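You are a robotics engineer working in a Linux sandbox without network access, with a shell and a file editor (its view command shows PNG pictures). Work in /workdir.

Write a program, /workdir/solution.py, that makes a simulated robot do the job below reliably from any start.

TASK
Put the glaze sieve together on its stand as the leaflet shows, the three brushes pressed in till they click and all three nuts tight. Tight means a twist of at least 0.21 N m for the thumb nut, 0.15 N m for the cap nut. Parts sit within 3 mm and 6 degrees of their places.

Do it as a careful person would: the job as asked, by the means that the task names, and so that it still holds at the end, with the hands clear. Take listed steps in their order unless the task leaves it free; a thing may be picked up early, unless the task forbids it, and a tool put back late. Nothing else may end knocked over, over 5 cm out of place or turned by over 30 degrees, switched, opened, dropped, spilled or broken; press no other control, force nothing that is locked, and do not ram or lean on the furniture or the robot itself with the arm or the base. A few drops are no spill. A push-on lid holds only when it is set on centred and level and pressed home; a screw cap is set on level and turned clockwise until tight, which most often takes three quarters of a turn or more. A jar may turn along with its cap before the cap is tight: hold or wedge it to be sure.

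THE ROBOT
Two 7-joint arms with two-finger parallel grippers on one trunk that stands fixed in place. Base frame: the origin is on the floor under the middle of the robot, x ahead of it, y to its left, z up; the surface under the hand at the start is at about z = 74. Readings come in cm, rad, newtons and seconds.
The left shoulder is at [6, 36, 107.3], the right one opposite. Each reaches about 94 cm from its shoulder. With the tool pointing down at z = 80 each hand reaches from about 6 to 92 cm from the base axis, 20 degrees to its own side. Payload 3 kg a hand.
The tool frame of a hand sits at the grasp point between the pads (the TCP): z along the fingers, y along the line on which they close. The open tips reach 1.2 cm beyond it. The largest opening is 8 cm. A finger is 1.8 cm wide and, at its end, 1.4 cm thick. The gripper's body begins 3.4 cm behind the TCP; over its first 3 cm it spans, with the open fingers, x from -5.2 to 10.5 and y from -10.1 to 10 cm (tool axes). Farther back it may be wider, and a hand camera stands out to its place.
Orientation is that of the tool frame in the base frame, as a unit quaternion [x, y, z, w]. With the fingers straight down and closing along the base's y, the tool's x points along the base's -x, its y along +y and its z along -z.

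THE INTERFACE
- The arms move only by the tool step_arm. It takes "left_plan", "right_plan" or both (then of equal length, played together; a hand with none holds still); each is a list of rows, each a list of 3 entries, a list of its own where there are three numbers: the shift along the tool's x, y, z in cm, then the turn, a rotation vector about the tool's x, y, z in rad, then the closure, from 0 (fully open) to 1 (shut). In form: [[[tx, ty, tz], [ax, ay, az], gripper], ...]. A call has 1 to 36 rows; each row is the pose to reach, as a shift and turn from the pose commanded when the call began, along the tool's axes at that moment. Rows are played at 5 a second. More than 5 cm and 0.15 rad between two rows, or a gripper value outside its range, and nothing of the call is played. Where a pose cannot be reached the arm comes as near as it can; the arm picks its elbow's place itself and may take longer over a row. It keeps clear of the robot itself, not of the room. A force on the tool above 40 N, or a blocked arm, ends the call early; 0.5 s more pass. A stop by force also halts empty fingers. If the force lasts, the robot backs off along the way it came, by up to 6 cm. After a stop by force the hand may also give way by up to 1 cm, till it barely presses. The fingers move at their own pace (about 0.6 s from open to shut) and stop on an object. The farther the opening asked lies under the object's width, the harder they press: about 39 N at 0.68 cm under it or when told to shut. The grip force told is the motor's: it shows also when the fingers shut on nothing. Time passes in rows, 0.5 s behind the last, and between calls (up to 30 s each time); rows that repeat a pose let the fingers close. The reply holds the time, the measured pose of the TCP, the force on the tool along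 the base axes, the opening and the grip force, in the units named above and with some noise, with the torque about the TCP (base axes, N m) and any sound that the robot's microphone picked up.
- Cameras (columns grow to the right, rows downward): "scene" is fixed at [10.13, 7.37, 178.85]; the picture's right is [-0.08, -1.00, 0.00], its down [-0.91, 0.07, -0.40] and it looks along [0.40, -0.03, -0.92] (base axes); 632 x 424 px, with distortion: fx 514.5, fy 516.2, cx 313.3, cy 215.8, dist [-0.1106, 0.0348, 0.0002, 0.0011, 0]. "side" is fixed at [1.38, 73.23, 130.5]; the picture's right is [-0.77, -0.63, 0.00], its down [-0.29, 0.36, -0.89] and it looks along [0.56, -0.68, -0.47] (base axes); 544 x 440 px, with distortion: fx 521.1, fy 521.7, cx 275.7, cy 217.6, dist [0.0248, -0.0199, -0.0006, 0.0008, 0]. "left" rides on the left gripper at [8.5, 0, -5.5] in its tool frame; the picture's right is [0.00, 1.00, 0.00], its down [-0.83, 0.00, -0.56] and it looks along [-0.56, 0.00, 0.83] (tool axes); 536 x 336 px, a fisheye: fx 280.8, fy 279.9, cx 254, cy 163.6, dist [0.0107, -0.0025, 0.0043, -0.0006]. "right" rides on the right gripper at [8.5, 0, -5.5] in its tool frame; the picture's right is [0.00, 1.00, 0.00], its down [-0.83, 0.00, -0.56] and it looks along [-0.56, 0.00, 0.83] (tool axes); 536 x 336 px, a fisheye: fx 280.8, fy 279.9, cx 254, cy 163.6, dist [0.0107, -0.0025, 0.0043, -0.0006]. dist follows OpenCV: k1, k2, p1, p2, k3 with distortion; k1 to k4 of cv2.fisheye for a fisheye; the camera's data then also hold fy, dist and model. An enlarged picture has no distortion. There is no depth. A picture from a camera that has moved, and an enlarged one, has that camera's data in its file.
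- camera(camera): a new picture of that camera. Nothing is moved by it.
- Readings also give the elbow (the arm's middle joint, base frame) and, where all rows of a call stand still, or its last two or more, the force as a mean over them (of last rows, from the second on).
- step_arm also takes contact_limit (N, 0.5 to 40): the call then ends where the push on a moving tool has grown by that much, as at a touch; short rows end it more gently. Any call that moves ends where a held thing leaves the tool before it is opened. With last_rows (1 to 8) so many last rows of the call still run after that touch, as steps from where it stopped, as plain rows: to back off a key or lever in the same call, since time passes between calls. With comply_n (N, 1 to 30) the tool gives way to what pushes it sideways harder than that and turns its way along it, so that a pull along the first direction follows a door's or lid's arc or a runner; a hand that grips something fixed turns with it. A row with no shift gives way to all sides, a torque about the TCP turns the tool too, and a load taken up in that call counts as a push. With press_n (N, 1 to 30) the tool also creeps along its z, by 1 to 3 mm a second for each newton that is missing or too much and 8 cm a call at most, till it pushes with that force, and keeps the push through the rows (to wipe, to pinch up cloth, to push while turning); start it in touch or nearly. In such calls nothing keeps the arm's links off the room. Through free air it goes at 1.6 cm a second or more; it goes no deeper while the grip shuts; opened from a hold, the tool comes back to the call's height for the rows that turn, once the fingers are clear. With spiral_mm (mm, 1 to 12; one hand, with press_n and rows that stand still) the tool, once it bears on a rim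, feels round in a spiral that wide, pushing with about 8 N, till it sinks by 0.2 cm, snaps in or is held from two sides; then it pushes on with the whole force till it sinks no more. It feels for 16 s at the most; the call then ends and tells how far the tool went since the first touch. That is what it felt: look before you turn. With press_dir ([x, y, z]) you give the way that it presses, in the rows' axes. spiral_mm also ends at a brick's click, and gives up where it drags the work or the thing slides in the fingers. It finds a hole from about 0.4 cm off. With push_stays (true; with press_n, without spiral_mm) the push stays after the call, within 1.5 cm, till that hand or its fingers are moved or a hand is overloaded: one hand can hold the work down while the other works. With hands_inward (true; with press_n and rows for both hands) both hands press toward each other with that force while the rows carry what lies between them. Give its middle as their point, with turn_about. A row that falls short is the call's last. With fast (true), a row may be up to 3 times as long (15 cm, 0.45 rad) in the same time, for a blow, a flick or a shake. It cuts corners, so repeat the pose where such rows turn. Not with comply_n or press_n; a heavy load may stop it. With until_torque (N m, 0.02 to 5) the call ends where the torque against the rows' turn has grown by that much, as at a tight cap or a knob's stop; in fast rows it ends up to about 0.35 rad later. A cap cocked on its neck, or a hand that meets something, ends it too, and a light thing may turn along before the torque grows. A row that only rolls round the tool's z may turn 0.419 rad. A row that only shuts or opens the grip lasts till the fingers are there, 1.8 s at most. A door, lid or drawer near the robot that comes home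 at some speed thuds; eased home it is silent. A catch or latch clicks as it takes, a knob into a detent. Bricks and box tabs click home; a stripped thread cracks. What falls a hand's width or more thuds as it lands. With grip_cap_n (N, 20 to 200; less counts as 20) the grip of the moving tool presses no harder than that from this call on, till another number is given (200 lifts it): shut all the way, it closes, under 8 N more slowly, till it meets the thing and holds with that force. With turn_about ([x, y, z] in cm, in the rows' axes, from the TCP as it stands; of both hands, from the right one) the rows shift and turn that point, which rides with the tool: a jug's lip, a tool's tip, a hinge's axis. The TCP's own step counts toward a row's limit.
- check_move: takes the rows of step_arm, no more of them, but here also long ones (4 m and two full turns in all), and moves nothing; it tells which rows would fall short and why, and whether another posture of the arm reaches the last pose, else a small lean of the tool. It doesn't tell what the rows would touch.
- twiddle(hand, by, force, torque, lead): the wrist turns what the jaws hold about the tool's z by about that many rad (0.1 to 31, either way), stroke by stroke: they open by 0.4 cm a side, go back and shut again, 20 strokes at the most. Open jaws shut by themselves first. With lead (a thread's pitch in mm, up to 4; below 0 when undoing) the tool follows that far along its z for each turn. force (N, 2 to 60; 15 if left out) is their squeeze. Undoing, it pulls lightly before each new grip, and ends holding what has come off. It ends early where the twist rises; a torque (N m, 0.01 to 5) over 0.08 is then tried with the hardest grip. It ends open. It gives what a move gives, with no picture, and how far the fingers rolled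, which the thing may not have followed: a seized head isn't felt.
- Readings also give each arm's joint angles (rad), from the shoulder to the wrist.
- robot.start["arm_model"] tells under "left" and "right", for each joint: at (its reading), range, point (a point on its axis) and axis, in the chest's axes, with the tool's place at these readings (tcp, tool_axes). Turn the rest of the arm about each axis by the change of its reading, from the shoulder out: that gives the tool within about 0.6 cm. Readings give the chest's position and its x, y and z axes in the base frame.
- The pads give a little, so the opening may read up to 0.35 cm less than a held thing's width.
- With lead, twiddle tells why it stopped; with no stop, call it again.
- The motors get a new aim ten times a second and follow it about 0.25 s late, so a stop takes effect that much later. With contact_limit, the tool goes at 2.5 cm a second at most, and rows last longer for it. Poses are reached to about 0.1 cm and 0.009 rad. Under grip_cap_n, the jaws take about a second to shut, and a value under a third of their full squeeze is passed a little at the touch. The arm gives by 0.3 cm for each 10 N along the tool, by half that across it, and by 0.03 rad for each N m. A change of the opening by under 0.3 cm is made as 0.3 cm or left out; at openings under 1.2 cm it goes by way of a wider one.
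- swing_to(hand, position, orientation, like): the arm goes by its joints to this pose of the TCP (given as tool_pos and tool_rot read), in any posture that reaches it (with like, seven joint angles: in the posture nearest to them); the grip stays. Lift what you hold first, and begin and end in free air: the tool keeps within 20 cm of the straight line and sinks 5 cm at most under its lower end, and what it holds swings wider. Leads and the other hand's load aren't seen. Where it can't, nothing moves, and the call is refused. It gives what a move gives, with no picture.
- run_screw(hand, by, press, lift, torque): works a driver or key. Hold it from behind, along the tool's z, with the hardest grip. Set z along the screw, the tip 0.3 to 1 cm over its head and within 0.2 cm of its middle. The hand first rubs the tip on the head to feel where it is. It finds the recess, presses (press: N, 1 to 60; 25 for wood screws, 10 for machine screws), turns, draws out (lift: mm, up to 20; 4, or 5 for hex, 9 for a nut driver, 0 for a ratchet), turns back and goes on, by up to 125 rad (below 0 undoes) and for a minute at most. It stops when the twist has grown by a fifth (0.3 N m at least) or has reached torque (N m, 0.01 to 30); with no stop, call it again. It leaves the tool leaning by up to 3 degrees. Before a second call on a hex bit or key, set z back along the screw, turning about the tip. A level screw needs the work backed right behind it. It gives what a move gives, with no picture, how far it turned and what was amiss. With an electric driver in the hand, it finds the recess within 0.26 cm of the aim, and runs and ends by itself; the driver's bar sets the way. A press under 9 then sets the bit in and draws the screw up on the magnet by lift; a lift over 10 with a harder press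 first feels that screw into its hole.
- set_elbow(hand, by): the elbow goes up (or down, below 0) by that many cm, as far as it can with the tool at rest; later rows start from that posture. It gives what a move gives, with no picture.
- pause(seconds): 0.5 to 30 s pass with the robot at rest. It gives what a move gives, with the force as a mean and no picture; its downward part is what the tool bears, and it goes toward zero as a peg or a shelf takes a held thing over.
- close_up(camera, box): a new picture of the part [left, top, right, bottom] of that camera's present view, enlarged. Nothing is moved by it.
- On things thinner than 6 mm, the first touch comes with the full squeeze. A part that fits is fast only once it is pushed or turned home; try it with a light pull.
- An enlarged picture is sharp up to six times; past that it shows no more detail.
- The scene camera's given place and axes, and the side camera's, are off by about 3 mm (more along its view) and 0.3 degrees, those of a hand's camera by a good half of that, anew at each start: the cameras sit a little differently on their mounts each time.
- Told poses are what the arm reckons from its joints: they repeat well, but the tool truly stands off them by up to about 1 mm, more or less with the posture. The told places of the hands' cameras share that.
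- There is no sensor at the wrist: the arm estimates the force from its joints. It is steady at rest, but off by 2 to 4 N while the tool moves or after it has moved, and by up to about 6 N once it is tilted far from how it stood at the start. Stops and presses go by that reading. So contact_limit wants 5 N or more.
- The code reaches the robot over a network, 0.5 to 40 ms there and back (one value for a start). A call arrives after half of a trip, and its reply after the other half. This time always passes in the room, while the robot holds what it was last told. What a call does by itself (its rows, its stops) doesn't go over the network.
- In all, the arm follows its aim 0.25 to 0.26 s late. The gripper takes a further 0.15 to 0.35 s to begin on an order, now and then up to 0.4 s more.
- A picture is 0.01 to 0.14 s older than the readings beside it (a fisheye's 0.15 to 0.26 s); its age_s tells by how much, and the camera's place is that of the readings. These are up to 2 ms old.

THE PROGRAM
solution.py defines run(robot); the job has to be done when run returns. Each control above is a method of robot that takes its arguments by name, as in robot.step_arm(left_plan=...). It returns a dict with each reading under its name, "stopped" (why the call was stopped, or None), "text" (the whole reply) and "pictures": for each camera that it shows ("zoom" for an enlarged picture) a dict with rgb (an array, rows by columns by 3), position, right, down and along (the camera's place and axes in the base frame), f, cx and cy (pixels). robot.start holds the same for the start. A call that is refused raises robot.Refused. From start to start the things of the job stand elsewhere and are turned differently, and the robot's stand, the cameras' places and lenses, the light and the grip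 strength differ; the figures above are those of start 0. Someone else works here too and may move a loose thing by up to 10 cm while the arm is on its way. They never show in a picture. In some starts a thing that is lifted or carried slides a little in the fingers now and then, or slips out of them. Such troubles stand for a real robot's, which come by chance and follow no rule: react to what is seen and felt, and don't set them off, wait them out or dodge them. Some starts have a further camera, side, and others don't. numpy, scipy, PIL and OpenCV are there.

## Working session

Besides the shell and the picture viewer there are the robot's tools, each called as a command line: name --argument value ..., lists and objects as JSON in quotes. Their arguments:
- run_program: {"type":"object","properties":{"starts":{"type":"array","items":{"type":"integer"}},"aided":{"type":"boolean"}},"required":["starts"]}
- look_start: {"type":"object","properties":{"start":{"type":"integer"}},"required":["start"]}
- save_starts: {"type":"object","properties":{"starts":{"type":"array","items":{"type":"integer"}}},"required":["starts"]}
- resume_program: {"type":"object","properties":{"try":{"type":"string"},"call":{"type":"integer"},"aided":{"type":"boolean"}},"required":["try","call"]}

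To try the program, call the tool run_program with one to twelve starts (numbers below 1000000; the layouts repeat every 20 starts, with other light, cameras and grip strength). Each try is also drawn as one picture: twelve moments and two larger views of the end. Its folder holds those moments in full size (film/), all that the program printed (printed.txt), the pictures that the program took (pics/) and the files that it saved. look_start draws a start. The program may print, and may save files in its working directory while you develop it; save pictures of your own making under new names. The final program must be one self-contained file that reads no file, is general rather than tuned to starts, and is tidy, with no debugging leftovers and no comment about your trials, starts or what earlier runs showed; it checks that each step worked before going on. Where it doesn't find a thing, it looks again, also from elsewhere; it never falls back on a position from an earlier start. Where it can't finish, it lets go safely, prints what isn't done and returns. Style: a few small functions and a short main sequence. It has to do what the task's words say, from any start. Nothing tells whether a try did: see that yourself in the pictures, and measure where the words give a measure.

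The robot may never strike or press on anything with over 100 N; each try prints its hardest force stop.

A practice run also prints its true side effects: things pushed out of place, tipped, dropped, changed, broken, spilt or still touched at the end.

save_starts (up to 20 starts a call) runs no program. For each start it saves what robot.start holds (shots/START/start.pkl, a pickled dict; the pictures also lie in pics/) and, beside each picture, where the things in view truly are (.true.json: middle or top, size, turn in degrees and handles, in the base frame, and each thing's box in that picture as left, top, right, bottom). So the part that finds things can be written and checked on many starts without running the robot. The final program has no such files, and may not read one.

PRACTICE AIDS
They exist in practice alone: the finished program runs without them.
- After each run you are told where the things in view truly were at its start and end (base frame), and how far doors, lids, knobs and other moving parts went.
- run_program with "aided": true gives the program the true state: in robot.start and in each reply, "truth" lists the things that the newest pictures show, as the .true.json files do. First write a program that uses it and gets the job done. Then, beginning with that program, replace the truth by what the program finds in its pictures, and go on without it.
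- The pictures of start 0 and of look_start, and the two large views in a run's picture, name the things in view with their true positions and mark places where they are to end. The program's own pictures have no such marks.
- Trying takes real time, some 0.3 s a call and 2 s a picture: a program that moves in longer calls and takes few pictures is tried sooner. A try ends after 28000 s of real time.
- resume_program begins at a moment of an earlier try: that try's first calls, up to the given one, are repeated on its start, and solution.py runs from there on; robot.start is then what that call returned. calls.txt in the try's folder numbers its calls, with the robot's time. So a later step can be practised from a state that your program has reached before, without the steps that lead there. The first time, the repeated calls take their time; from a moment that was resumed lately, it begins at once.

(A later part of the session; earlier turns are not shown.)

run_program --starts '[2]' --aided true

```text
start 2: the program ran to its end; ended at 0 s after 4 calls; force stops 0; side effects: none; picture: runs/020_start2/film.png
truly, at the start (base frame, cm): mesh screen middle [39.9, 26.7, 75.8], turned -170.0 degrees; brush rotor middle [43.0, -15.5, 78.9], turned -30.0 degrees; sieve hopper middle [60.2, 35.0, 77.0], turned -56.0 degrees; sieve bridge middle [70.0, -24.0, 74.6], turned -88.0 degrees; brass bush middle [58.6, -13.0, 75.1], turned -155.0 degrees; sieve crank middle [51.3, -35.2, 76.3], turned 98.0 degrees; sieve brush middle [81.4, -28.4, 75.7], turned -111.0 degrees; sieve brush middle [75.6, -15.1, 75.7], turned 36.0 degrees; sieve brush middle [79.8, -22.2, 75.7], turned -157.0 degrees; thumb nut middle [72.9, 1.0, 74.7], turned -166.0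 degrees; thumb nut middle [62.9, -20.4, 74.7], turned -136.0 degrees; cap nut middle [45.3, 5.1, 74.9], turned 92.0 degrees; catch bowl middle [57.5, 2.6, 76.3], turned 2.0 degrees; leaflet middle [89.9, 4.3, 87.3], turned -86.0 degrees
truly, at the end (base frame, cm): mesh screen middle [39.9, 26.7, 75.8], turned -170.0 degrees; brush rotor middle [43.0, -15.5, 78.9], turned -30.0 degrees; sieve hopper middle [60.2, 35.0, 77.0], turned -56.0 degrees; sieve bridge middle [70.0, -24.0, 74.6], turned -88.0 degrees; brass bush middle [58.6, -13.0, 75.1], turned -155.0 degrees; sieve crank middle [51.3, -35.2, 76.3], turned 98.0 degrees; sieve brush middle [81.4, -28.4, 75.7], turned -111.0 degrees; sieve brush middle [75.6, -15.1, 75.7], turned 36.0 degrees; sieve brush middle [79.8, -22.2, 75.7], turned -157.0 degrees; thumb nut middle [72.9, 1.0, 74.7], turned -166.0 degrees; thumb nut middle [62.9, -20.4, 74.7], turned -136.0 degrees; cap nut middle [45.3, 5.1, 74.9], turned 92.0 degrees; catch bowl middle [57.5, 2.6, 76.3], turned 2.0 degrees; leaflet middle [89.9, 4.3, 87.3], turned -86.0 degrees
Stopped: row 1 steps farther than a row can; nothing moved. Not done: screen, rotor, brush 1, brush 2, brush 3, hopper, bridge, bush, left thumb nut, right thumb nut, crank, cap nut.
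real 1 s
```

```bash
cd /workdir && ls && cat build.sh && wc -l src/* hooks.py
```

```text
__pycache__
build.sh
data
dev.py
head.py
hooks.py
lib.py
meas.py
mech.py
mont.py
pics
runs
shots
show.py
solution.py
src
stands.py
start0
t1.py
t2.py
t3.py
t4.py
t5.py
t6.py
truth.py
v
x1.py
x10.py
x11.py
x12.py
x2.py
x3.py
x4.py
x5.py
x6.py
x7.py
x7lib.py
x8.py
x9.py
#!/bin/sh
# ./build.sh dev -> with logging hooks (log.txt, pNNN.jpg, fits.pkl in the run folder); ./build.sh -> final
cd /workdir; cat src/a_geo.py src/b_vision.py src/c_arm.py src/d_job.py > solution.py
[ "$1" = dev ] && cat hooks.py >> solution.py
python3 -m py_compile solution.py
  329 src/a_geo.py
  186 src/b_vision.py
  172 src/c_arm.py
  505 src/d_job.py
   56 hooks.py
 1248 total
```

```bash
cd /workdir && cat src/a_geo.py src/b_vision.py
```

```text
"""Assembles the glaze sieve on its stand, in the order of the leaflet.

Lengths are in cm and angles in degrees; a pose is a 4x4 matrix. Every thing is described by one
solid model, which serves to find it in pictures, to tell what hides what, and to keep the hands clear.
"""
from collections import Counter
from contextlib import suppress
from dataclasses import dataclass
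from functools import lru_cache
from itertools import combinations, product
from operator import itemgetter

import cv2
import numpy as np
from numpy.linalg import inv, norm
from scipy.spatial import ConvexHull
from scipy.spatial.transform import Rotation

TABLE = 74.0
first = itemgetter(0)


class Trouble(Exception):
    """A step did not work."""


# ---------------------------------------------------------------- poses

def pose(at=(0, 0, 0), yaw=0.0, tilt=0.0, spin=0.0):
    """A frame at a point, turned about z, then about its own y, then about its own z."""
    frame = np.eye(4)
    frame[:3, :3] = Rotation.from_euler("ZYZ", [yaw, tilt, spin], degrees=True).as_matrix()
    frame[:3, 3] = at
    return frame


def moved(frame, points):
    return np.asarray(points, float) @ frame[:3, :3].T + frame[:3, 3]


def raised(frame, height):
    return pose((0, 0, height)) @ frame


def gap(a, b):
    return norm(a[:3, 3] - b[:3, 3])


def unit(v):
    return v / (norm(v, axis=-1, keepdims=True) + 1e-12)


def heading(yaw):
    return np.array([np.cos(np.radians(yaw)), np.sin(np.radians(yaw)), 0.0])


def bearing(v):
    return np.degrees(np.arctan2(v[1], v[0]))


def yaw_of(frame):
    return bearing(frame[:3, 1]) - 90


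def tilt_of(frame):
    return np.degrees(np.arccos(np.clip(frame[2, 2], -1, 1)))


def wrap(angle, period=360):
    return (angle + period / 2) % period - period / 2


# ---------------------------------------------------------------- solids

class Round:
    """An upright cylinder or cone (r may be a pair: below, above). A cut is open above, and below at the foot."""

    def __init__(self, z0, z1, r, colour=None, at=(0, 0), cut=False):
        self.z, self.r = np.array([z0, z1], float), np.broadcast_to(r, 2).astype(float)
        self.at, self.colour, self.cut = np.array([*at, 0.0]), colour, cut
        self.bottom, self.top = (z0 or -3, z1 + 3) if cut else (z0, z1)

    def distance(self, p):
        radius = np.interp(p[..., 2], self.z, self.r)
        side = np.hypot(p[..., 0] - self.at[0], p[..., 1] - self.at[1]) - radius
        ends = np.maximum(self.bottom - p[..., 2], p[..., 2] - self.top)
        return np.where((side > 0) & (ends > 0), np.hypot(side, ends), np.maximum(side, ends))

    def ring(self, z, r, step):
        a = np.linspace(0, 2 * np.pi, int(2 * np.pi * r / step) + 4, endpoint=False)
        out = np.c_[np.cos(a), np.sin(a), 0 * a]
        return self.at + r * out + (0, 0, z), np.cross((0, 0, 1), out)

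    def edges(self, step, eye):
        """Points and directions of the two rims and of the two outlines seen from the eye."""
        lines = [self.ring(z, r, step) for z, r in zip(self.z, self.r)]
        away = eye - self.at - (0, 0, self.z[0])
        reach = self.r[0] + np.diff(self.r)[0] / np.diff(self.z)[0] * away[2]
        if abs(reach) < norm(away[:2]) and not self.cut:
            half = np.degrees(np.arccos(reach / norm(away[:2])))
            for out in (heading(bearing(away) - half), heading(bearing(away) + half)):
                lines.append(line(*(self.at + r * out + (0, 0, z) for z, r in zip(self.z, self.r)), step))
        return lines

    def surface(self, step):
        outline = [(0, self.z[0]), *zip(self.r, self.z), (0, self.z[1])]
        rings = [p for a, b in zip(outline, outline[1:])
                 for p in np.linspace(a, b, int(norm(np.subtract(a, b)) / step) + 2)]
        return np.vstack([self.ring(z, r, step)[0] for r, z in rings])


class Hull:
    """The convex solid round some corners. A cut goes right through along z."""

    def __init__(self, corners, colour=None, cut=False):
        self.hull, self.colour, self.cut = ConvexHull(corners), colour, cut
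        planes = np.unique(self.hull.equations.round(6), axis=0)
        self.planes = planes[planes[:, 2] == 0] if cut else planes

    def distance(self, p):
        return (p @ self.planes[:, :3].T + self.planes[:, 3]).max(axis=-1)

    def edges(self, step, eye):
        hull = self.hull
        return [line(*hull.points[np.delete(face, k)], step)
                for i, face in enumerate(hull.simplices) for k, j in enumerate(hull.neighbors[i])
                if i < j and hull.equations[i, :3] @ hull.equations[j, :3] < 0.6]

    def surface(self, step):
        points = []
        for corners in self.hull.points[self.hull.simplices]:
            n = int(norm(corners - np.roll(corners, 1, axis=0), axis=1).max() / step) + 1
            points.append(np.array([(i, j, n - i - j) for i in range(n + 1) for j in range(n + 1 - i)]) @ corners / n)
        return np.vstack(points)


def line(a, b, step):
    n = int(norm(b - a) / step) + 1
    return a + np.outer((np.arange(n) + 0.5) / n, b - a), np.tile(unit(b - a), (n, 1))


def box(x, y, z, colour=None, cut=False):
    return Hull(list(product(x, y, z)), colour, cut)


def both(a):
    return -a, a


class Shape:
    """Solids that are added or cut away in their order."""

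    def __init__(self, *solids):
        self.solids = solids
        self.colour = next((solid.colour for solid in solids if solid.colour), None)
        self.low, self.high = self.surface().min(axis=0), self.surface().max(axis=0)
        self.middle = (self.low + self.high) / 2
        self.radius = norm(self.surface() - self.middle, axis=1).max()

    def distance(self, p):
        d = np.full(p.shape[:-1], 99.0)
        for solid in self.solids:
            d = np.maximum(d, -solid.distance(p)) if solid.cut else np.minimum(d, solid.distance(p))
        return d

    def edges(self, step, eye):
        lines = [edge for solid in self.solids for edge in solid.edges(step, eye)]
        points, directions = (np.vstack(column) for column in zip(*lines))
        keep = thinned(points, step / 4)
        keep = keep[abs(self.distance(points[keep])) < 0.02]
        return points[keep], directions[keep]

    @lru_cache(maxsize=None)
    def surface(self, step=0.5, colour=None):
        points = np.vstack([s.surface(step) for s in self.solids if colour in (None, s.colour)])
        points = points[abs(self.distance(points)) < 0.02]
        return points[thinned(points, step / 2)]


def thinned(points, step):
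    return np.unique(np.round(points / step), axis=0, return_index=True)[1]


# ---------------------------------------------------------------- the things

POST = 9.7
RING_OUT = 3.3
KNOB = 5.2
RINGS = [RING_OUT * heading(a)[:2] for a in (0, 120, 240)]

STAND = Shape(
    Round(5.6, 7, 7.6, "green"), box(both(2), both(11.1), (5.6, 7), "green"),
    Round(6.4, 7, 6.2, cut=True), Round(0, 6.4, 5.3, cut=True), Round(0, 4.6, (3.2, 6.25)),
    *(solid for side in both(1) for solid in (
        box(both(5.5), (8.6 * side, 12 * side), (0, 0.6), "green"),
        box(both(2), (8.9 * side, 11.1 * side), (0.6, 5.6), "green"),
        Round(7, 13, 0.8, at=(0, POST * side)), Round(13, 15.45, 0.4, at=(0, POST * side)),
        Round(15.45, 15.6, (0.4, 0.3), at=(0, POST * side)))))
SCREEN = Shape(
    Round(0, 1.3, 6.1), Round(1.3, 1.4, (6.1, 6.0)), Round(0.4, 1.4, 5.3, "yellow", cut=True),
    Round(0.4, 1.8, 1.1), Round(1.8, 3.4, 0.6), Round(3.4, 3.6, (0.6, 0.45)))
ROTOR = Shape(
    *(Round(0, 0.7, 1.68, "orange", at) for at in RINGS), *(Round(0, 0.7, 1.17, at=at, cut=True) for at in RINGS),
    Round(0, 2.45, 1.2, "orange"), Round(2.45, 2.75, (1.2, 0.85), "orange"), Round(2.75, 7.5, 0.7),
    box(both(0.5), both(0.5), (7.5, 8.47)), box(both(0.38), both(0.38), (8.3, 8.6)), Round(8.6, 9.7, 0.3))
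BRUSH = Shape(
    Round(0, 1.05, (1.0, 1.05)), Round(1.05, 1.95, 1.1), Round(1.95, 3.2, 1.4, "blue"),
    Round(3.2, 3.35, (1.4, 1.25), "blue"))
HOPPER = Shape(
    Round(0, 1.4, 6.6, "white"), Round(1.4, 6, (6.6, 7.8), "white"),
    Round(0, 1.4, 6.2, "white", cut=True), Round(1.4, 6, (6.2, 7.4), "white", cut=True))
BRIDGE = Shape(
    box(both(11.2), both(1.7), (0, 1.2), "white"), Round(0, 1.2, 1.13, cut=True),
    *(Round(0, 1.2, 0.5, at=(x, 0), cut=True) for x in both(POST)))
BUSH = Shape(Round(0, 1.2, 1.08, "yellow"), Round(1.2, 2.2, 1.5, "yellow"), Round(0, 2.2, 0.76, cut=True))
NUT = Shape(Round(0, 0.42, 0.8, "black"), Round(0.42, 1.5, 1.48, "black"), Round(0, 1.5, 0.4, cut=True))
CRANK = Shape(
    Hull([(x, side * y, z) for x, y in ((-1.15, 0.8), (-0.7, 1.15), (5.7, 0.9), (6.25, 0.5))
          for side in both(1) for z in (0, 1.2)], "red"),
    box(both(0.54), both(0.54), (0, 1.2), cut=True), Round(1.2, 4.1, 0.85, at=(KNOB, 0)),
    Round(4.1, 4.6, (0.85, 0.6), at=(KNOB, 0)))
CAP = Shape(Round(0, 0.42, 0.8, "yellow"), Round(0.42, 1.7, 1.27, "yellow"))


def panel(across, up):
    """The wedge under a rectangle of the leaflet's sloping face."""
    face = moved(pose(tilt=-55), list(product(up, across, [0])))
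    return Hull(np.r_[face, face * (1, 1, 0)])


LEAFLET = Shape(panel(both(21), (0, 29.7)), panel(both(10.25), (0.7, 26.3)), panel((0, 20.5), (0.7, 26.3)),
                panel(both(20.5), (9.2, 17.8)))


def pads(width):
    return Shape(*(box(both(0.9), (side * width / 2, side * (width / 2 + 0.94)), (-0.47, 1.01)) for side in both(1)))


@lru_cache(maxsize=None)
def gripper(width):
    """A hand with this opening, in its tool frame."""
    def finger(side):
        def section(z, half, inner, outer):
            return [(x, side * (width / 2 + y), z) for x in both(half) for y in (inner, outer)]
        return (Hull(section(1.15, 0.9, 0, 1.45) + section(-0.8, 0.9, 0, 1.45)),
                Hull(section(-0.8, 0.9, 0.7, 1.45) + section(-2.5, 1.05, 1.7, 2.6)),
                Hull(section(-2.5, 1.05, 1.0, 2.6) + section(-3.4, 1.05, 1.0, 2.6)))

    def profile(outline, half):
        return Hull([(x, y, z) for x, z in outline for y in both(half)])

    return Shape(
        *finger(-1), *finger(1),
        profile([(side * x, z) for x, z in ((2.05, -3.4), (2.6, -8), (3.15, -9.3), (3.15, -11.3)) for side in both(1)], 10.2),
        Round(-26, -11.2, 4.6), box(both(3.3), (0, 9.2), (-15, -11.3)), box((-5.2, -2.8), both(1.25), (-8.2, -4.6)),
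        profile([(9.3, -4.8), (10.9, -7), (8.9, -8.4), (7.2, -6.3)], 1.3),
        profile([(2.6, -8.9), (2.9, -9.9), (8.2, -7.9), (7.8, -6.8)], 0.5))


def distance_to(things, points, most=2.0):
    """How far each point lies from the nearest of the things, given as (shape, pose)."""
    flat = points.reshape(-1, 3)
    nearest = np.full(len(flat), most)
    for shape, frame in things:
        local = moved(inv(frame), flat)
        near = (abs(local - shape.middle) < shape.high - shape.middle + most).all(axis=1)
        if near.any():
            nearest[near] = np.minimum(nearest[near], shape.distance(local[near]))
    return nearest.reshape(points.shape[:-1])


@dataclass(eq=False)
class Grip:
    """A pose of the hand in a part's frame. Only a fitting grip serves to set the part in."""
    hand: np.ndarray
    width: float
    cost: float
    fitting: bool

    @property
    def opening(self):
        return max(self.width + 1.2, 2.2)


def grips(width, tips, leans=(-35, -20, -10, 0, 10, 20, 30, 40, 55), x=0.0, yaws=(0,), cost=0.0, fitting=True):
    """Grips that lean about the line of closing, with the finger tips this high over the part's foot."""
    return [Grip(pose((x, 0, tips + heading(abs(lean)) @ (1.15, 0.9, 0)), yaw, 180 + lean),
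                 width, cost + abs(lean) / 15, fitting) for lean in leans for yaw in yaws]


@dataclass(eq=False)
class Kind:
    name: str
    shape: Shape
    period: int     # it looks the same when turned by so much; 0 if it is round
    seat: float     # the height of its foot over the table once it is set in
    rise: float     # how far above that it begins to go in
    grips: list
    toppled: tuple  # the other ways in which it can lie, as (tilt, spin)

    @property
    def spins(self):
        return range(0, 360, self.period or 10)

    def lying(self, yaw, tilt=0, spin=0):
        """Its pose when it rests on z = 0 with its middle over the origin."""
        turn = pose(yaw=yaw, tilt=tilt, spin=spin)
        x, y, _ = moved(turn, self.shape.middle)
        return pose((-x, -y, -moved(turn, self.shape.surface())[:, 2].min())) @ turn

    def turns(self, tilt=0, spin=0):
        period = 360 if tilt % 180 else self.period
        return [self.lying(yaw, tilt, spin) for yaw in np.arange(0, period or 1, 35 / self.shape.radius)]


ROUND = range(0, 360, 10)
ON_SIDE_OR_HEAD = ((90, 0), (180, 0))
KINDS = {kind.name: kind for kind in (
    Kind("screen", SCREEN, 0, 6.4, 0.6, grips(1.15, 2.05, (-20, -10, 0, 10, 20, 30)), ()),
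    Kind("rotor", ROTOR, 120, 8.2, 1.8, grips(1.35, 5.7, yaws=range(0, 120, 10)), ((108.6, 60),)),
    Kind("brush", BRUSH, 0, 6.95, 1.95, grips(2.7, 2.2), ON_SIDE_OR_HEAD),
    Kind("hopper", HOPPER, 0, 7.0, 0.8, grips(0.4, 4.5, (-45, 45, 55), 7.5, both(90)), ()),
    Kind("bridge", BRIDGE, 180, 13.0, 2.6, grips(3.4, 0.2, [35], 1) + grips(3.4, 0.2, [-24], -1.6, cost=2), ()),
    Kind("bush", BUSH, 0, 13.0, 4.9, grips(2.95, 1.35), ON_SIDE_OR_HEAD),
    Kind("thumb nut", NUT, 0, 15.0, 0.6, grips(2.9, 0.3), ON_SIDE_OR_HEAD),
    Kind("crank", CRANK, 360, 15.7, 2.2,
         grips(2.15, 0.2, (-20, -10, 0, 10), 0.6) + grips(1.7, 2.5, x=KNOB, yaws=ROUND, fitting=False),
         ((90, 90), (90, -90))),
    Kind("cap nut", CAP, 0, 17.4, 0.5, grips(2.5, 0.4), ON_SIDE_OR_HEAD))}


# ---------------------------------------------------------------- seeing

CELL = 0.2
HUES = {"red": (358, 10, 0.2), "orange": (20, 10, 0.25), "yellow": (44, 14, 0.2), "green": (183, 25, 0.06),
        "blue": (220, 15, 0.2)}
DAYLIGHT = np.float32([0.9, 1, 1.1])


class Picture:
    """A camera picture that can be read at points of the room."""

    def __init__(self, data, correction=pose()):
        self.data, self.eye = data, moved(correction, data["position"])
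        self.axes = np.array([data["right"], data["down"], data["along"]]) @ correction[:3, :3].T
        self.rgb = np.float32(data["rgb"])
        self.size = np.array(self.rgb.shape[1::-1])

    def project(self, points):
        data, seen = self.data, (points - self.eye) @ self.axes.T
        flat = seen[..., :2] / np.maximum(seen[..., 2:], 0.05)
        if "dist" in data:
            r, k = norm(flat, axis=-1, keepdims=True) + 1e-9, data["dist"]
            t = np.arctan(r) if data.get("model") == "fisheye" else np.minimum(r, 1.5)
            flat = flat / r * t * (1 + k[0] * t ** 2 + k[1] * t ** 4)
        return flat * (data["f"], data.get("fy", data["f"])) + (data["cx"], data["cy"])

    def grain(self, point):
        """The size of a pixel at that point."""
        return max((point - self.eye) @ self.axes[2], 1) / self.data["f"]

    def colours(self, grid, blur):
        smooth = cv2.GaussianBlur(self.rgb, (0, 0), blur)
        return cv2.remap(smooth, np.float32(self.project(grid)), None, cv2.INTER_LINEAR, borderMode=cv2.BORDER_REPLICATE)

    def box(self, point, radius):
        """The part of the picture that shows a ball round that point."""
        middle, half = self.project(point), radius / norm(point - self.eye) * self.data["f"]
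        corners = np.clip([middle - half, middle + half], 0, self.size)
        if np.ptp(corners, axis=0).min() < 10:
            raise Trouble("it is out of sight")
        return corners.ravel().tolist()

    def frames(self, points):
        return (abs(self.project(points) - self.size / 2) < self.size / 2 - 3).all(axis=-1)

    def unhidden(self, points, things, depth=20):
        steps = np.r_[0.1, np.arange(0.25, depth, max(0.3, depth / 70))]
        steps = np.minimum(steps, norm(self.eye - points, axis=1, keepdims=True) - 2)
        rays = points[:, None] + steps[..., None] * unit(self.eye - points)[:, None]
        return distance_to(things, rays, 0.1).min(axis=1, initial=1) > -0.02


def likeness(rgb, colour):
    """How much each pixel is of that colour, from 0 to 1."""
    hue, saturation, value = cv2.split(cv2.cvtColor(rgb / DAYLIGHT, cv2.COLOR_RGB2HSV))
    if colour in HUES:
        middle, width, least = HUES[colour]
        return np.exp(-(wrap(hue - middle) / width) ** 4) * np.clip(saturation / least - 1, 0, 1)
    bright = value / (np.median(value) + 1)
    return np.clip((0.9 - bright if colour == "black" else bright - 1.05) * 5, 0, 1) * (saturation * bright < 0.25 * bright ** 2 + 0.05)


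def edge_field(rgb):
    """Edges as complex numbers: twice the angle of their normal, with a length of up to 1."""
    light = np.log(rgb + 25)
    slope = (cv2.Sobel(light, -1, 1, 0) + 1j * cv2.Sobel(light, -1, 0, 1)) / 8
    return (slope ** 2).sum(axis=2) / ((abs(slope) ** 2).sum(axis=2) + 0.08 ** 2)


def match_map(picture, shape, turns, centre, half):
    """For the places round a centre: how well the shape matches there, and in which of its turns."""
    level = centre[2] + moved(turns[0], shape.middle)[2]
    depth = picture.eye[2] - level

    def flattened(points):
        on_level = picture.eye + (points - picture.eye) * depth / (picture.eye[2] - points[:, 2:])
        return (on_level - centre)[:, :2] / CELL

    def cues(frame):
        def shown(points):
            return picture.unhidden(moved(frame, points), [(shape, frame)], 2 * shape.radius)
        points, directions = shape.edges(0.25 * shape.radius ** 0.6, moved(inv(frame), picture.eye))
        keep = shown(points)
        at, ahead = (flattened(moved(frame, p[keep])) for p in (points, points + directions / 100))
        yield "edge", at, -(unit(ahead - at) @ (1, -1j)) ** 2 / len(at)
        if shape.colour:
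            points = shape.surface(0.6 * shape.radius ** 0.5, shape.colour)
            at = flattened(moved(frame, points[shown(points)]))
            yield "colour", at, np.full(len(at), 1 / max(len(at), 1))

    templates = [list(cues(pose(centre) @ turn)) for turn in turns]
    margin = int(max(abs(at).max(initial=0) for template in templates for _, at, _ in template)) + 2
    span = np.arange(-half - margin, half + margin + 1) * CELL
    grid = np.dstack([*np.meshgrid(span + centre[0], span + centre[1]), np.full((len(span),) * 2, level)])
    rgb = picture.colours(grid, np.clip(0.6 * CELL / picture.grain(centre), 0.4, 8))
    maps = {"edge": edge_field(rgb), "colour": likeness(rgb, shape.colour)}

    def response(cue, at, weights):
        column, row = np.rint(at).astype(int).T + margin
        windows = np.lib.stride_tricks.sliding_window_view(maps[cue], (2 * half + 1,) * 2)
        found = np.tensordot(weights.astype(maps[cue].dtype), windows[row, column], 1).real
        return found if cue == "edge" else np.interp(found, (0, 0.6), (0.7 if shape.colour == "white" else 0.1, 1))

    scores = np.array([np.prod([response(*cue) for cue in template], axis=0) for template in templates])
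    return scores.max(axis=0), scores.argmax(axis=0)


def scan(picture, shape, turns, centre, reach):
    """The likeliest poses of a shape that stands within reach of a centre, the best first."""
    tiles = int(np.ceil(reach / (norm(picture.eye - centre) * min(0.2, 0.5 / shape.middle[2]))))
    half, found = int(reach / tiles / CELL) + 1, []
    for x, y in product(np.arange(1 - tiles, tiles, 2) * reach / tiles, repeat=2):
        tile = centre + np.array((x, y, 0))
        if tiles == 1 or picture.frames(tile + half * CELL * np.array(list(product((-1, 0, 1), (-1, 0, 1), [0])))).any():
            score, turn = match_map(picture, shape, turns, tile, half)
            for row, column in np.argwhere((score > 0.08) & (score == cv2.dilate(score, np.ones((15, 15))))):
                place = tile + CELL * np.array((column - half, row - half, 0))
                found.append((score[row, column], pose(place) @ turns[turn[row, column]]))
    return sorted(found, key=first, reverse=True)


def edge_marks(picture, shape, frame, others, reach):
    """The shape's visible edge points, the direction across each, and the picture's edges along that."""
    grain = max(picture.grain(moved(frame, shape.middle)), 0.012)
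    points, along = shape.edges(0.1 * shape.radius ** 0.5, moved(inv(frame), picture.eye))
    points, along = moved(frame, points), along @ frame[:3, :3].T
    across = np.cross(along, unit(points - picture.eye))
    keep = picture.frames(points) & (norm(across, axis=1) > 0.3)
    keep[keep] = picture.unhidden(points[keep], [(shape, frame), *others])
    if keep.sum() < 12:
        raise Trouble("it is out of sight")
    points, along, across = points[keep], along[keep], unit(across[keep])
    offsets = np.arange(-reach - 4 * grain, reach + 4 * grain, grain / 2)
    grid = points[:, None] + offsets[:, None] * across[:, None]
    light = np.log(25 + sum(picture.colours(grid + k * grain * along[:, None], 0.8) for k in (-2, 0, 2)) / 3)
    slope = norm(np.gradient(light, axis=1), axis=2)
    peaks = slope * (slope == cv2.dilate(slope, np.ones((1, 7))))
    best = np.argsort(-peaks, axis=1)[:, :6]
    strength = np.take_along_axis(peaks, best, axis=1) ** 2
    return points, across, offsets[best], strength / (strength + 0.015 ** 2), max(1.3 * grain, 0.03)


def fit(picture, shape, frame, spread, others=(), pivot=None):
    """Lays the shape's edges on the picture's. Gives the pose and the share of the edges that were found.

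    The spread tells how far off the pose may be: along and about the pivot's x, y and z.
    """
    pivot = pose(frame[:3, 3]) if pivot is None else pivot
    sigma = np.r_[spread[:3], np.radians(spread[3:])]
    reach = 2 * (sigma[:3].max() + sigma[3:].max() * shape.radius) + 0.1

    def changed(change):
        step = pose(change[:3] * sigma[:3])
        step[:3, :3] = Rotation.from_rotvec(change[3:] * sigma[3:]).as_matrix()
        return pivot @ step @ inv(pivot) @ frame

    change, trials = np.zeros(6), np.r_[np.zeros((1, 6)), np.random.default_rng(0).normal(size=(40, 6))]
    for scale in (1, 0.2):
        points, across, offsets, strength, blur = edge_marks(picture, shape, changed(change), others, reach * scale + 0.05)
        lever = np.c_[across @ pivot[:3, :3], np.cross(points - pivot[:3, 3], across) @ pivot[:3, :3]] * sigma
        offsets = offsets + (lever @ change)[:, None]
        guesses, trust = change + trials * scale, 40 / blur ** 2 / len(points)
        for width in np.r_[np.geomspace(max(reach * scale / 5, blur), blur, 7), blur, blur]:
            miss = offsets - (guesses @ lever.T)[..., None]
            match = strength * np.exp(-0.5 * (miss / width) ** 2)
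            miss, match = np.take_along_axis(miss, match.argmax(axis=2)[..., None], 2), match.max(axis=2)
            weighted = trust * match[:, None] * lever.T
            guesses = guesses + np.linalg.solve(weighted @ lever + np.eye(6), weighted @ miss - guesses[..., None])[..., 0]
        winner = np.argmax(match.mean(axis=1) - (guesses ** 2).sum(axis=1) / 120)
        change = guesses[winner]
    return changed(change), match[winner].mean()


def recognise(picture, kind, centre, reach, others):
    """How surely a part of this kind lies near the centre, from 0 to 1, and its pose."""
    best = 0, None
    for tilt, spin in ((0, 0), *kind.toppled):
        for match, frame in scan(picture, kind.shape, kind.turns(tilt, spin), centre, reach)[:1]:
            with suppress(Trouble):
                turn = 15 / kind.shape.radius if kind.period or tilt % 180 else 0
                frame, share = fit(picture, kind.shape, frame, (0.15, 0.15, 0, 0, 0, turn), others)
                sure = (match + 2 * share) / 3 - (0.04 if tilt else 0)
                best = max(best, (sure, frame), key=first)
    return best
```

```bash
cd /workdir && cat src/c_arm.py hooks.py
```

```text
# ---------------------------------------------------------------- the arms

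class Skyline:
    """The height of the things over each spot: a hand that stays above it can come and go straight up."""
    CELL, SIZE = 0.2, 1200
    MARGINS = {1.6: 0, 0.8: 1, 0.4: 3}

    def __init__(self, things):
        top = np.full((self.SIZE, self.SIZE), TABLE, np.float32)
        for shape, frame in things:
            points = moved(frame, shape.surface())
            np.maximum.at(top, self.index(points), points[:, 2])
        self.tops = {margin: cv2.dilate(top, cv2.getStructuringElement(
            cv2.MORPH_ELLIPSE, (2 * round(margin / self.CELL) + 1,) * 2)) for margin in self.MARGINS}

    def index(self, points):
        return tuple(np.clip(np.rint(points[:, :2] / self.CELL + self.SIZE / 2), 0, self.SIZE - 1).astype(int).T)

    def room(self, points, margin=1.6):
        """How far the points could sink, with a margin to all sides."""
        return (points[:, 2] - self.tops[margin][self.index(points)]).min()

    def tightness(self, points):
        return next((cost for margin, cost in self.MARGINS.items() if self.room(points, margin) > 0.08), np.inf)


class Arm:
    def __init__(self, robot, side, readings):
        self.robot, self.side, self.readings = robot, side, readings
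        self.sign = 1 if side == "left" else -1
        self.shoulder = np.array([6, 36 * self.sign, 107.3])
        self.home = pose((35, 55 * self.sign, 110), 0, 180)
        self.lens, self.lens_frame = robot.camera(camera=side)["pictures"][side], self.frame
        self.correction = pose()
        self.closure = float(np.clip(1 - self.width / 8, 0, 1))
        self.load, self.held, self.least_width = None, None, 0
        self.heard = ""

    @property
    def frame(self):
        frame = pose(self.readings[self.side + "_tool_pos"])
        frame[:3, :3] = Rotation.from_quat(self.readings[self.side + "_tool_rot"]).as_matrix()
        return frame

    @property
    def width(self):
        return self.readings[self.side + "_width"]

    @property
    def body(self):
        return gripper(round(self.width, 1)), self.frame

    def call(self, control, **arguments):
        reply = getattr(self.robot, control)(**arguments)
        self.readings.update(reply)
        self.heard += "".join(line for line in reply["text"].splitlines() if "heard" in line)
        return reply

    def twist(self, place, yaw):
        """How far the wrist is turned from the middle of its range."""
        return wrap(yaw - bearing(place - self.shoulder) + 45 * self.sign)

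    def coordinates(self, frame):
        """A hand pose as x, y, z, yaw, roll and lean, with the yaw inside the wrist's range."""
        place = frame[:3, 3]
        yaw, roll, tilt = Rotation.from_matrix(frame[:3, :3]).as_euler("ZXY", degrees=True)
        middle = bearing(place - self.shoulder) - 45 * self.sign
        return np.r_[place, middle + self.twist(place, yaw), roll, wrap(tilt - 180)]

    def strain(self, frame):
        """How awkward a hand pose is for this arm."""
        twist = abs(self.twist(frame[:3, 3], yaw_of(frame)))
        stretch = norm((moved(frame, (0, 0, -21)) - self.shoulder)[:2])
        if twist > 152 or stretch > 82:
            return np.inf
        return (twist / 130) ** 2 + max(0, stretch - 62, 40 - stretch) ** 2 / 70

    def line(self, start, goal, step=4.0, turn=7.0):
        a, b = self.coordinates(start), self.coordinates(goal)
        count = int(max(norm((b - a)[:3]) / step, abs(b - a)[3:].sum() / turn)) + 1
        way = np.linspace(a, b, count + 1)[1:]
        frames = np.array([pose(place) for place in way[:, :3]])
        frames[:, :3, :3] = Rotation.from_euler("ZXY", way[:, 3:], degrees=True).as_matrix()
        return list(frames)

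    def plan(self, frames):
        rows, last = [], np.zeros(3)
        for step in inv(self.frame) @ np.array(frames):
            turn = Rotation.from_matrix(step[:3, :3]).as_rotvec()
            last = turn + unit(turn) * 2 * np.pi * round((last - turn) @ unit(turn) / (2 * np.pi))
            rows.append([step[:3, 3].tolist(), last.tolist(), self.closure])
        return {self.side + "_plan": rows}

    def reaches(self, *goals):
        frames = [f for a, b in zip((self.frame, *goals), goals) for f in self.line(a, b, 40, 50)]
        with suppress(self.robot.Refused):
            return "fall short" not in self.robot.check_move(**self.plan(frames))["text"]

    def follow(self, frames, **options):
        """Goes through the poses. Tells whether the hand got to the last one without being stopped."""
        for start in range(0, len(frames), 36):
            stopped = self.call("step_arm", **self.plan(frames[start:start + 36]), **options)["stopped"]
            if self.load and ("left the tool" in (stopped or "") or self.width < self.least_width):
                name, self.load = self.load.name, None
                raise Trouble(f"the {name} slipped out of the fingers")
            if stopped:
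                return False
        return True

    def move(self, *goals, step=4.0, **options):
        frames = [f for a, b in zip((self.frame, *goals), goals) for f in self.line(a, b, step)]
        if not self.follow(frames, **options) or gap(self.frame, goals[-1]) > 1.5:
            raise Trouble(f"the {self.side} hand was held up on its way")

    def creep(self, goal):
        self.move(goal, step=0.5, contact_limit=12)

    def settle(self, goal):
        for _ in range(5):
            if gap(self.frame, goal) > 0.04 or abs(self.frame - goal)[:3, :3].max() > 0.005:
                self.move(goal, step=0.3)

    def lower(self, depth, force):
        self.follow(self.line(self.frame, raised(self.frame, -depth), 0.15), contact_limit=force)

    def travel(self, goal, sky):
        """Goes over the skyline to the goal, or to a pose straight above it."""
        points = self.body[0].surface()
        if self.load:
            points = np.r_[points, moved(self.held, self.load.shape.surface())]
        way = [self.frame, *self.line(self.frame, goal, 1.5 if self.load else 2.5)]
        heights = [f[2, 3] + (1.5 if self.load else 3) - sky.room(moved(f, points)) for f in way]
        heights[0], heights[-1] = max(heights[0], way[0][2, 3]), max(heights[-1], goal[2, 3])
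        heights = [max(heights[max(i - 1, 0):i + 2]) for i in range(len(way))]
        heights = np.minimum(np.maximum.accumulate(heights), np.maximum.accumulate(heights[::-1])[::-1])
        way = [raised(f, height - f[2, 3]) for f, height in zip(way, heights)]
        self.move(way[0], step=1.5)
        self.move(*way[1:], step=3)

    def open(self, width):
        self.load, self.closure = None, 1 - width / 8
        self.follow([self.frame] * 3)

    def grasp(self, kind, part, width):
        self.closure = 1
        self.follow([self.frame] * 4)
        if abs(self.width - width) > 0.3 + 0.05 * width:
            raise Trouble(f"the fingers missed the {kind.name}")
        self.load, self.held, self.least_width = kind, inv(self.frame) @ part, self.width / 2

    def view(self, point=None, radius=0):
        """A picture from the hand's camera: all of it, or enlarged round a point."""
        self.call("pause", seconds=0.5)
        if point is None:
            data = self.robot.camera(camera=self.side)["pictures"][self.side]
        else:
            part = Picture(self.lens, self.frame @ inv(self.lens_frame)).box(point, radius)
            data = self.robot.close_up(camera=self.side, box=part)["pictures"]["zoom"]
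        return Picture(data, self.frame @ self.correction @ inv(self.frame))

    def calibrate(self):
        """Learns how the camera sits on its mount from where it sees the finger pads."""
        for width in (4.5, 6, 3):
            self.open(width)
            picture = self.view(self.frame[:3, 3], width / 2 + 2.5)
            seen, share = fit(picture, pads(self.width), self.frame, (0.2,) * 3 + (0.15,) * 3, pivot=pose(picture.eye))
            if share > 0.55:
                self.correction = inv(seen) @ self.frame
                return
        raise Trouble(f"the {self.side} camera does not show the fingers")


# ======== development hooks (not part of the final program)
import time as _t, pickle as _p, os as _os, traceback as _tb
np.set_printoptions(precision=2,suppress=True,linewidth=200)
_log=open('log.txt','w'); _T0=_t.time(); _N=[0]; _G={'depth':0}
def L(*a): print('%4d %4d'%(_t.time()-_T0,_G.get('sim',0)),*a,file=_log,flush=True)
def _f(F): return '%s y%.1f t%.1f'%(F[:3,3],wrap(yaw_of(F)),tilt_of(F))
_NAMES={id(v):k for k,v in list(globals().items()) if isinstance(v,Shape)}
_TN={'mesh screen':'SCREEN','brush rotor':'ROTOR','sieve hopper':'HOPPER','sieve bridge':'BRIDGE','brass bush':'BUSH','sieve crank':'CRANK','sieve brush':'BRUSH','thumb nut':'NUT','cap nut':'CAP'}
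_fit=fit
def fit(picture,shape,frame,spread,others=(),pivot=None):
    G,s=_fit(picture,shape,frame,spread,others,pivot); n=_NAMES.get(id(shape),'pads'); who=_tb.extract_stack()[-2].name
    if not hasattr(picture,'n'):
        _N[0]+=1; picture.n=_N[0]; cv2.imwrite('p%03d.jpg'%picture.n,np.uint8(picture.rgb)[...,::-1],[1,93])
    with open('fits.pkl','ab') as f: _p.dump(dict(n=picture.n,data={k:v for k,v in picture.data.items() if k!='rgb'},eye=picture.eye,axes=picture.axes,shape=n,frame=frame,spread=spread,pivot=pivot,out=G,share=s,who=who,truth=_G.get('truth'),
        others=[(_NAMES.get(id(a)) or float(2*a.solids[3].hull.points[:,1].min()),b) for a,b in others]),f)
    if who not in('recognise','read_rotor','<listcomp>','<genexpr>'):
        m=moved(G,shape.middle); tr=[t for t in _G.get('truth') or [] if _TN.get(t['name'])==n]; tr=min(tr,key=lambda t:norm(t['centre']-m)) if tr else None
        L('   fit',who,'p%03d'%picture.n,n,'%.2f'%s,_f(G),'d',G[:3,3]-frame[:3,3],'ERR %s y%d t%d'%(m-tr['centre'],tr['yaw'],tr['tilt']) if tr else '')
    return G,s
def _wrap(name,show):
    f=globals()[name]
    def g(*a,**k):
        try: r=f(*a,**k)
        except Trouble as e: L(name,'TROUBLE',e); raise
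        L(name,show(r,*a)); return r
    globals()[name]=g
_wrap('recognise',lambda r,p,kind,c,reach,*a:'p%03d %s r%d %.2f %s'%(getattr(p,'n',0),kind.name,reach,r[0],_f(r[1]) if r[1] is not None else c))
_wrap('make_plan',lambda r,b,part,t,fitting:'%s %s %s'%(part.kind.name,fitting,r and (r.arm.side,r.arm.coordinates(r.pick),r.arm.coordinates(r.place))))
for _n in ('set_in','check_seated','look_at','pick_up','stand_down','press_till_click','turn_to_helper','tighten','get_ready','free_hands'): _wrap(_n,lambda r,*a:'ok %.2f'%r if isinstance(r,float) else 'ok')
_wrap('aim',lambda r,b,arm,*a:'goal %s held %s'%(arm.coordinates(r),arm.held[:3,3]))
_wrap('read_rotor',lambda r,b,*a:_f(b.part('rotor').frame))
_mount=mount
def mount(bench,name,*a,**k):
    L('=== MOUNT',name,'call',_G['calls']); _G['bench']=bench; return _mount(bench,name,*a,**k)
class _Robot:
    def __init__(s,r): s.r=r; s.start=r.start; s.Refused=r.Refused; _G['calls']=0
    def __getattr__(s,name):
        def f(**k):
            _G['calls']+=1
            try: r=getattr(s.r,name)(**k)
            except s.r.Refused as e: L('REFUSED',name,e); raise
            _G['sim']=r.get('time_s',_G.get('sim',0))
            if name in('camera','close_up'): _G['truth']=r.get('truth')
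            h=k.get('hand') or ('left' if 'left_plan' in k else 'right')
            extra=[l[:110] for l in r['text'].split('\n') if not l.startswith(('left_','right_','chest','time_s','stops so far'))]
            if name=='check_move':
                if 'short' in r['text']: L('  check',r['text'][:150])
            elif name in('step_arm','twiddle','pause') and (extra or k.get('press_n') or k.get('contact_limit',12)!=12):
                L(' ',name,_G['calls'],h,{a:b for a,b in k.items() if a in('contact_limit','press_n','by')},r[h+'_tool_pos'],'F',r[h+'_ft_force'],'w',r[h+'_width'],extra)
            return r
        return f
_run=run
def run(robot):
    _run(_Robot(robot)); print('real %d s'%(_t.time()-_T0))
```

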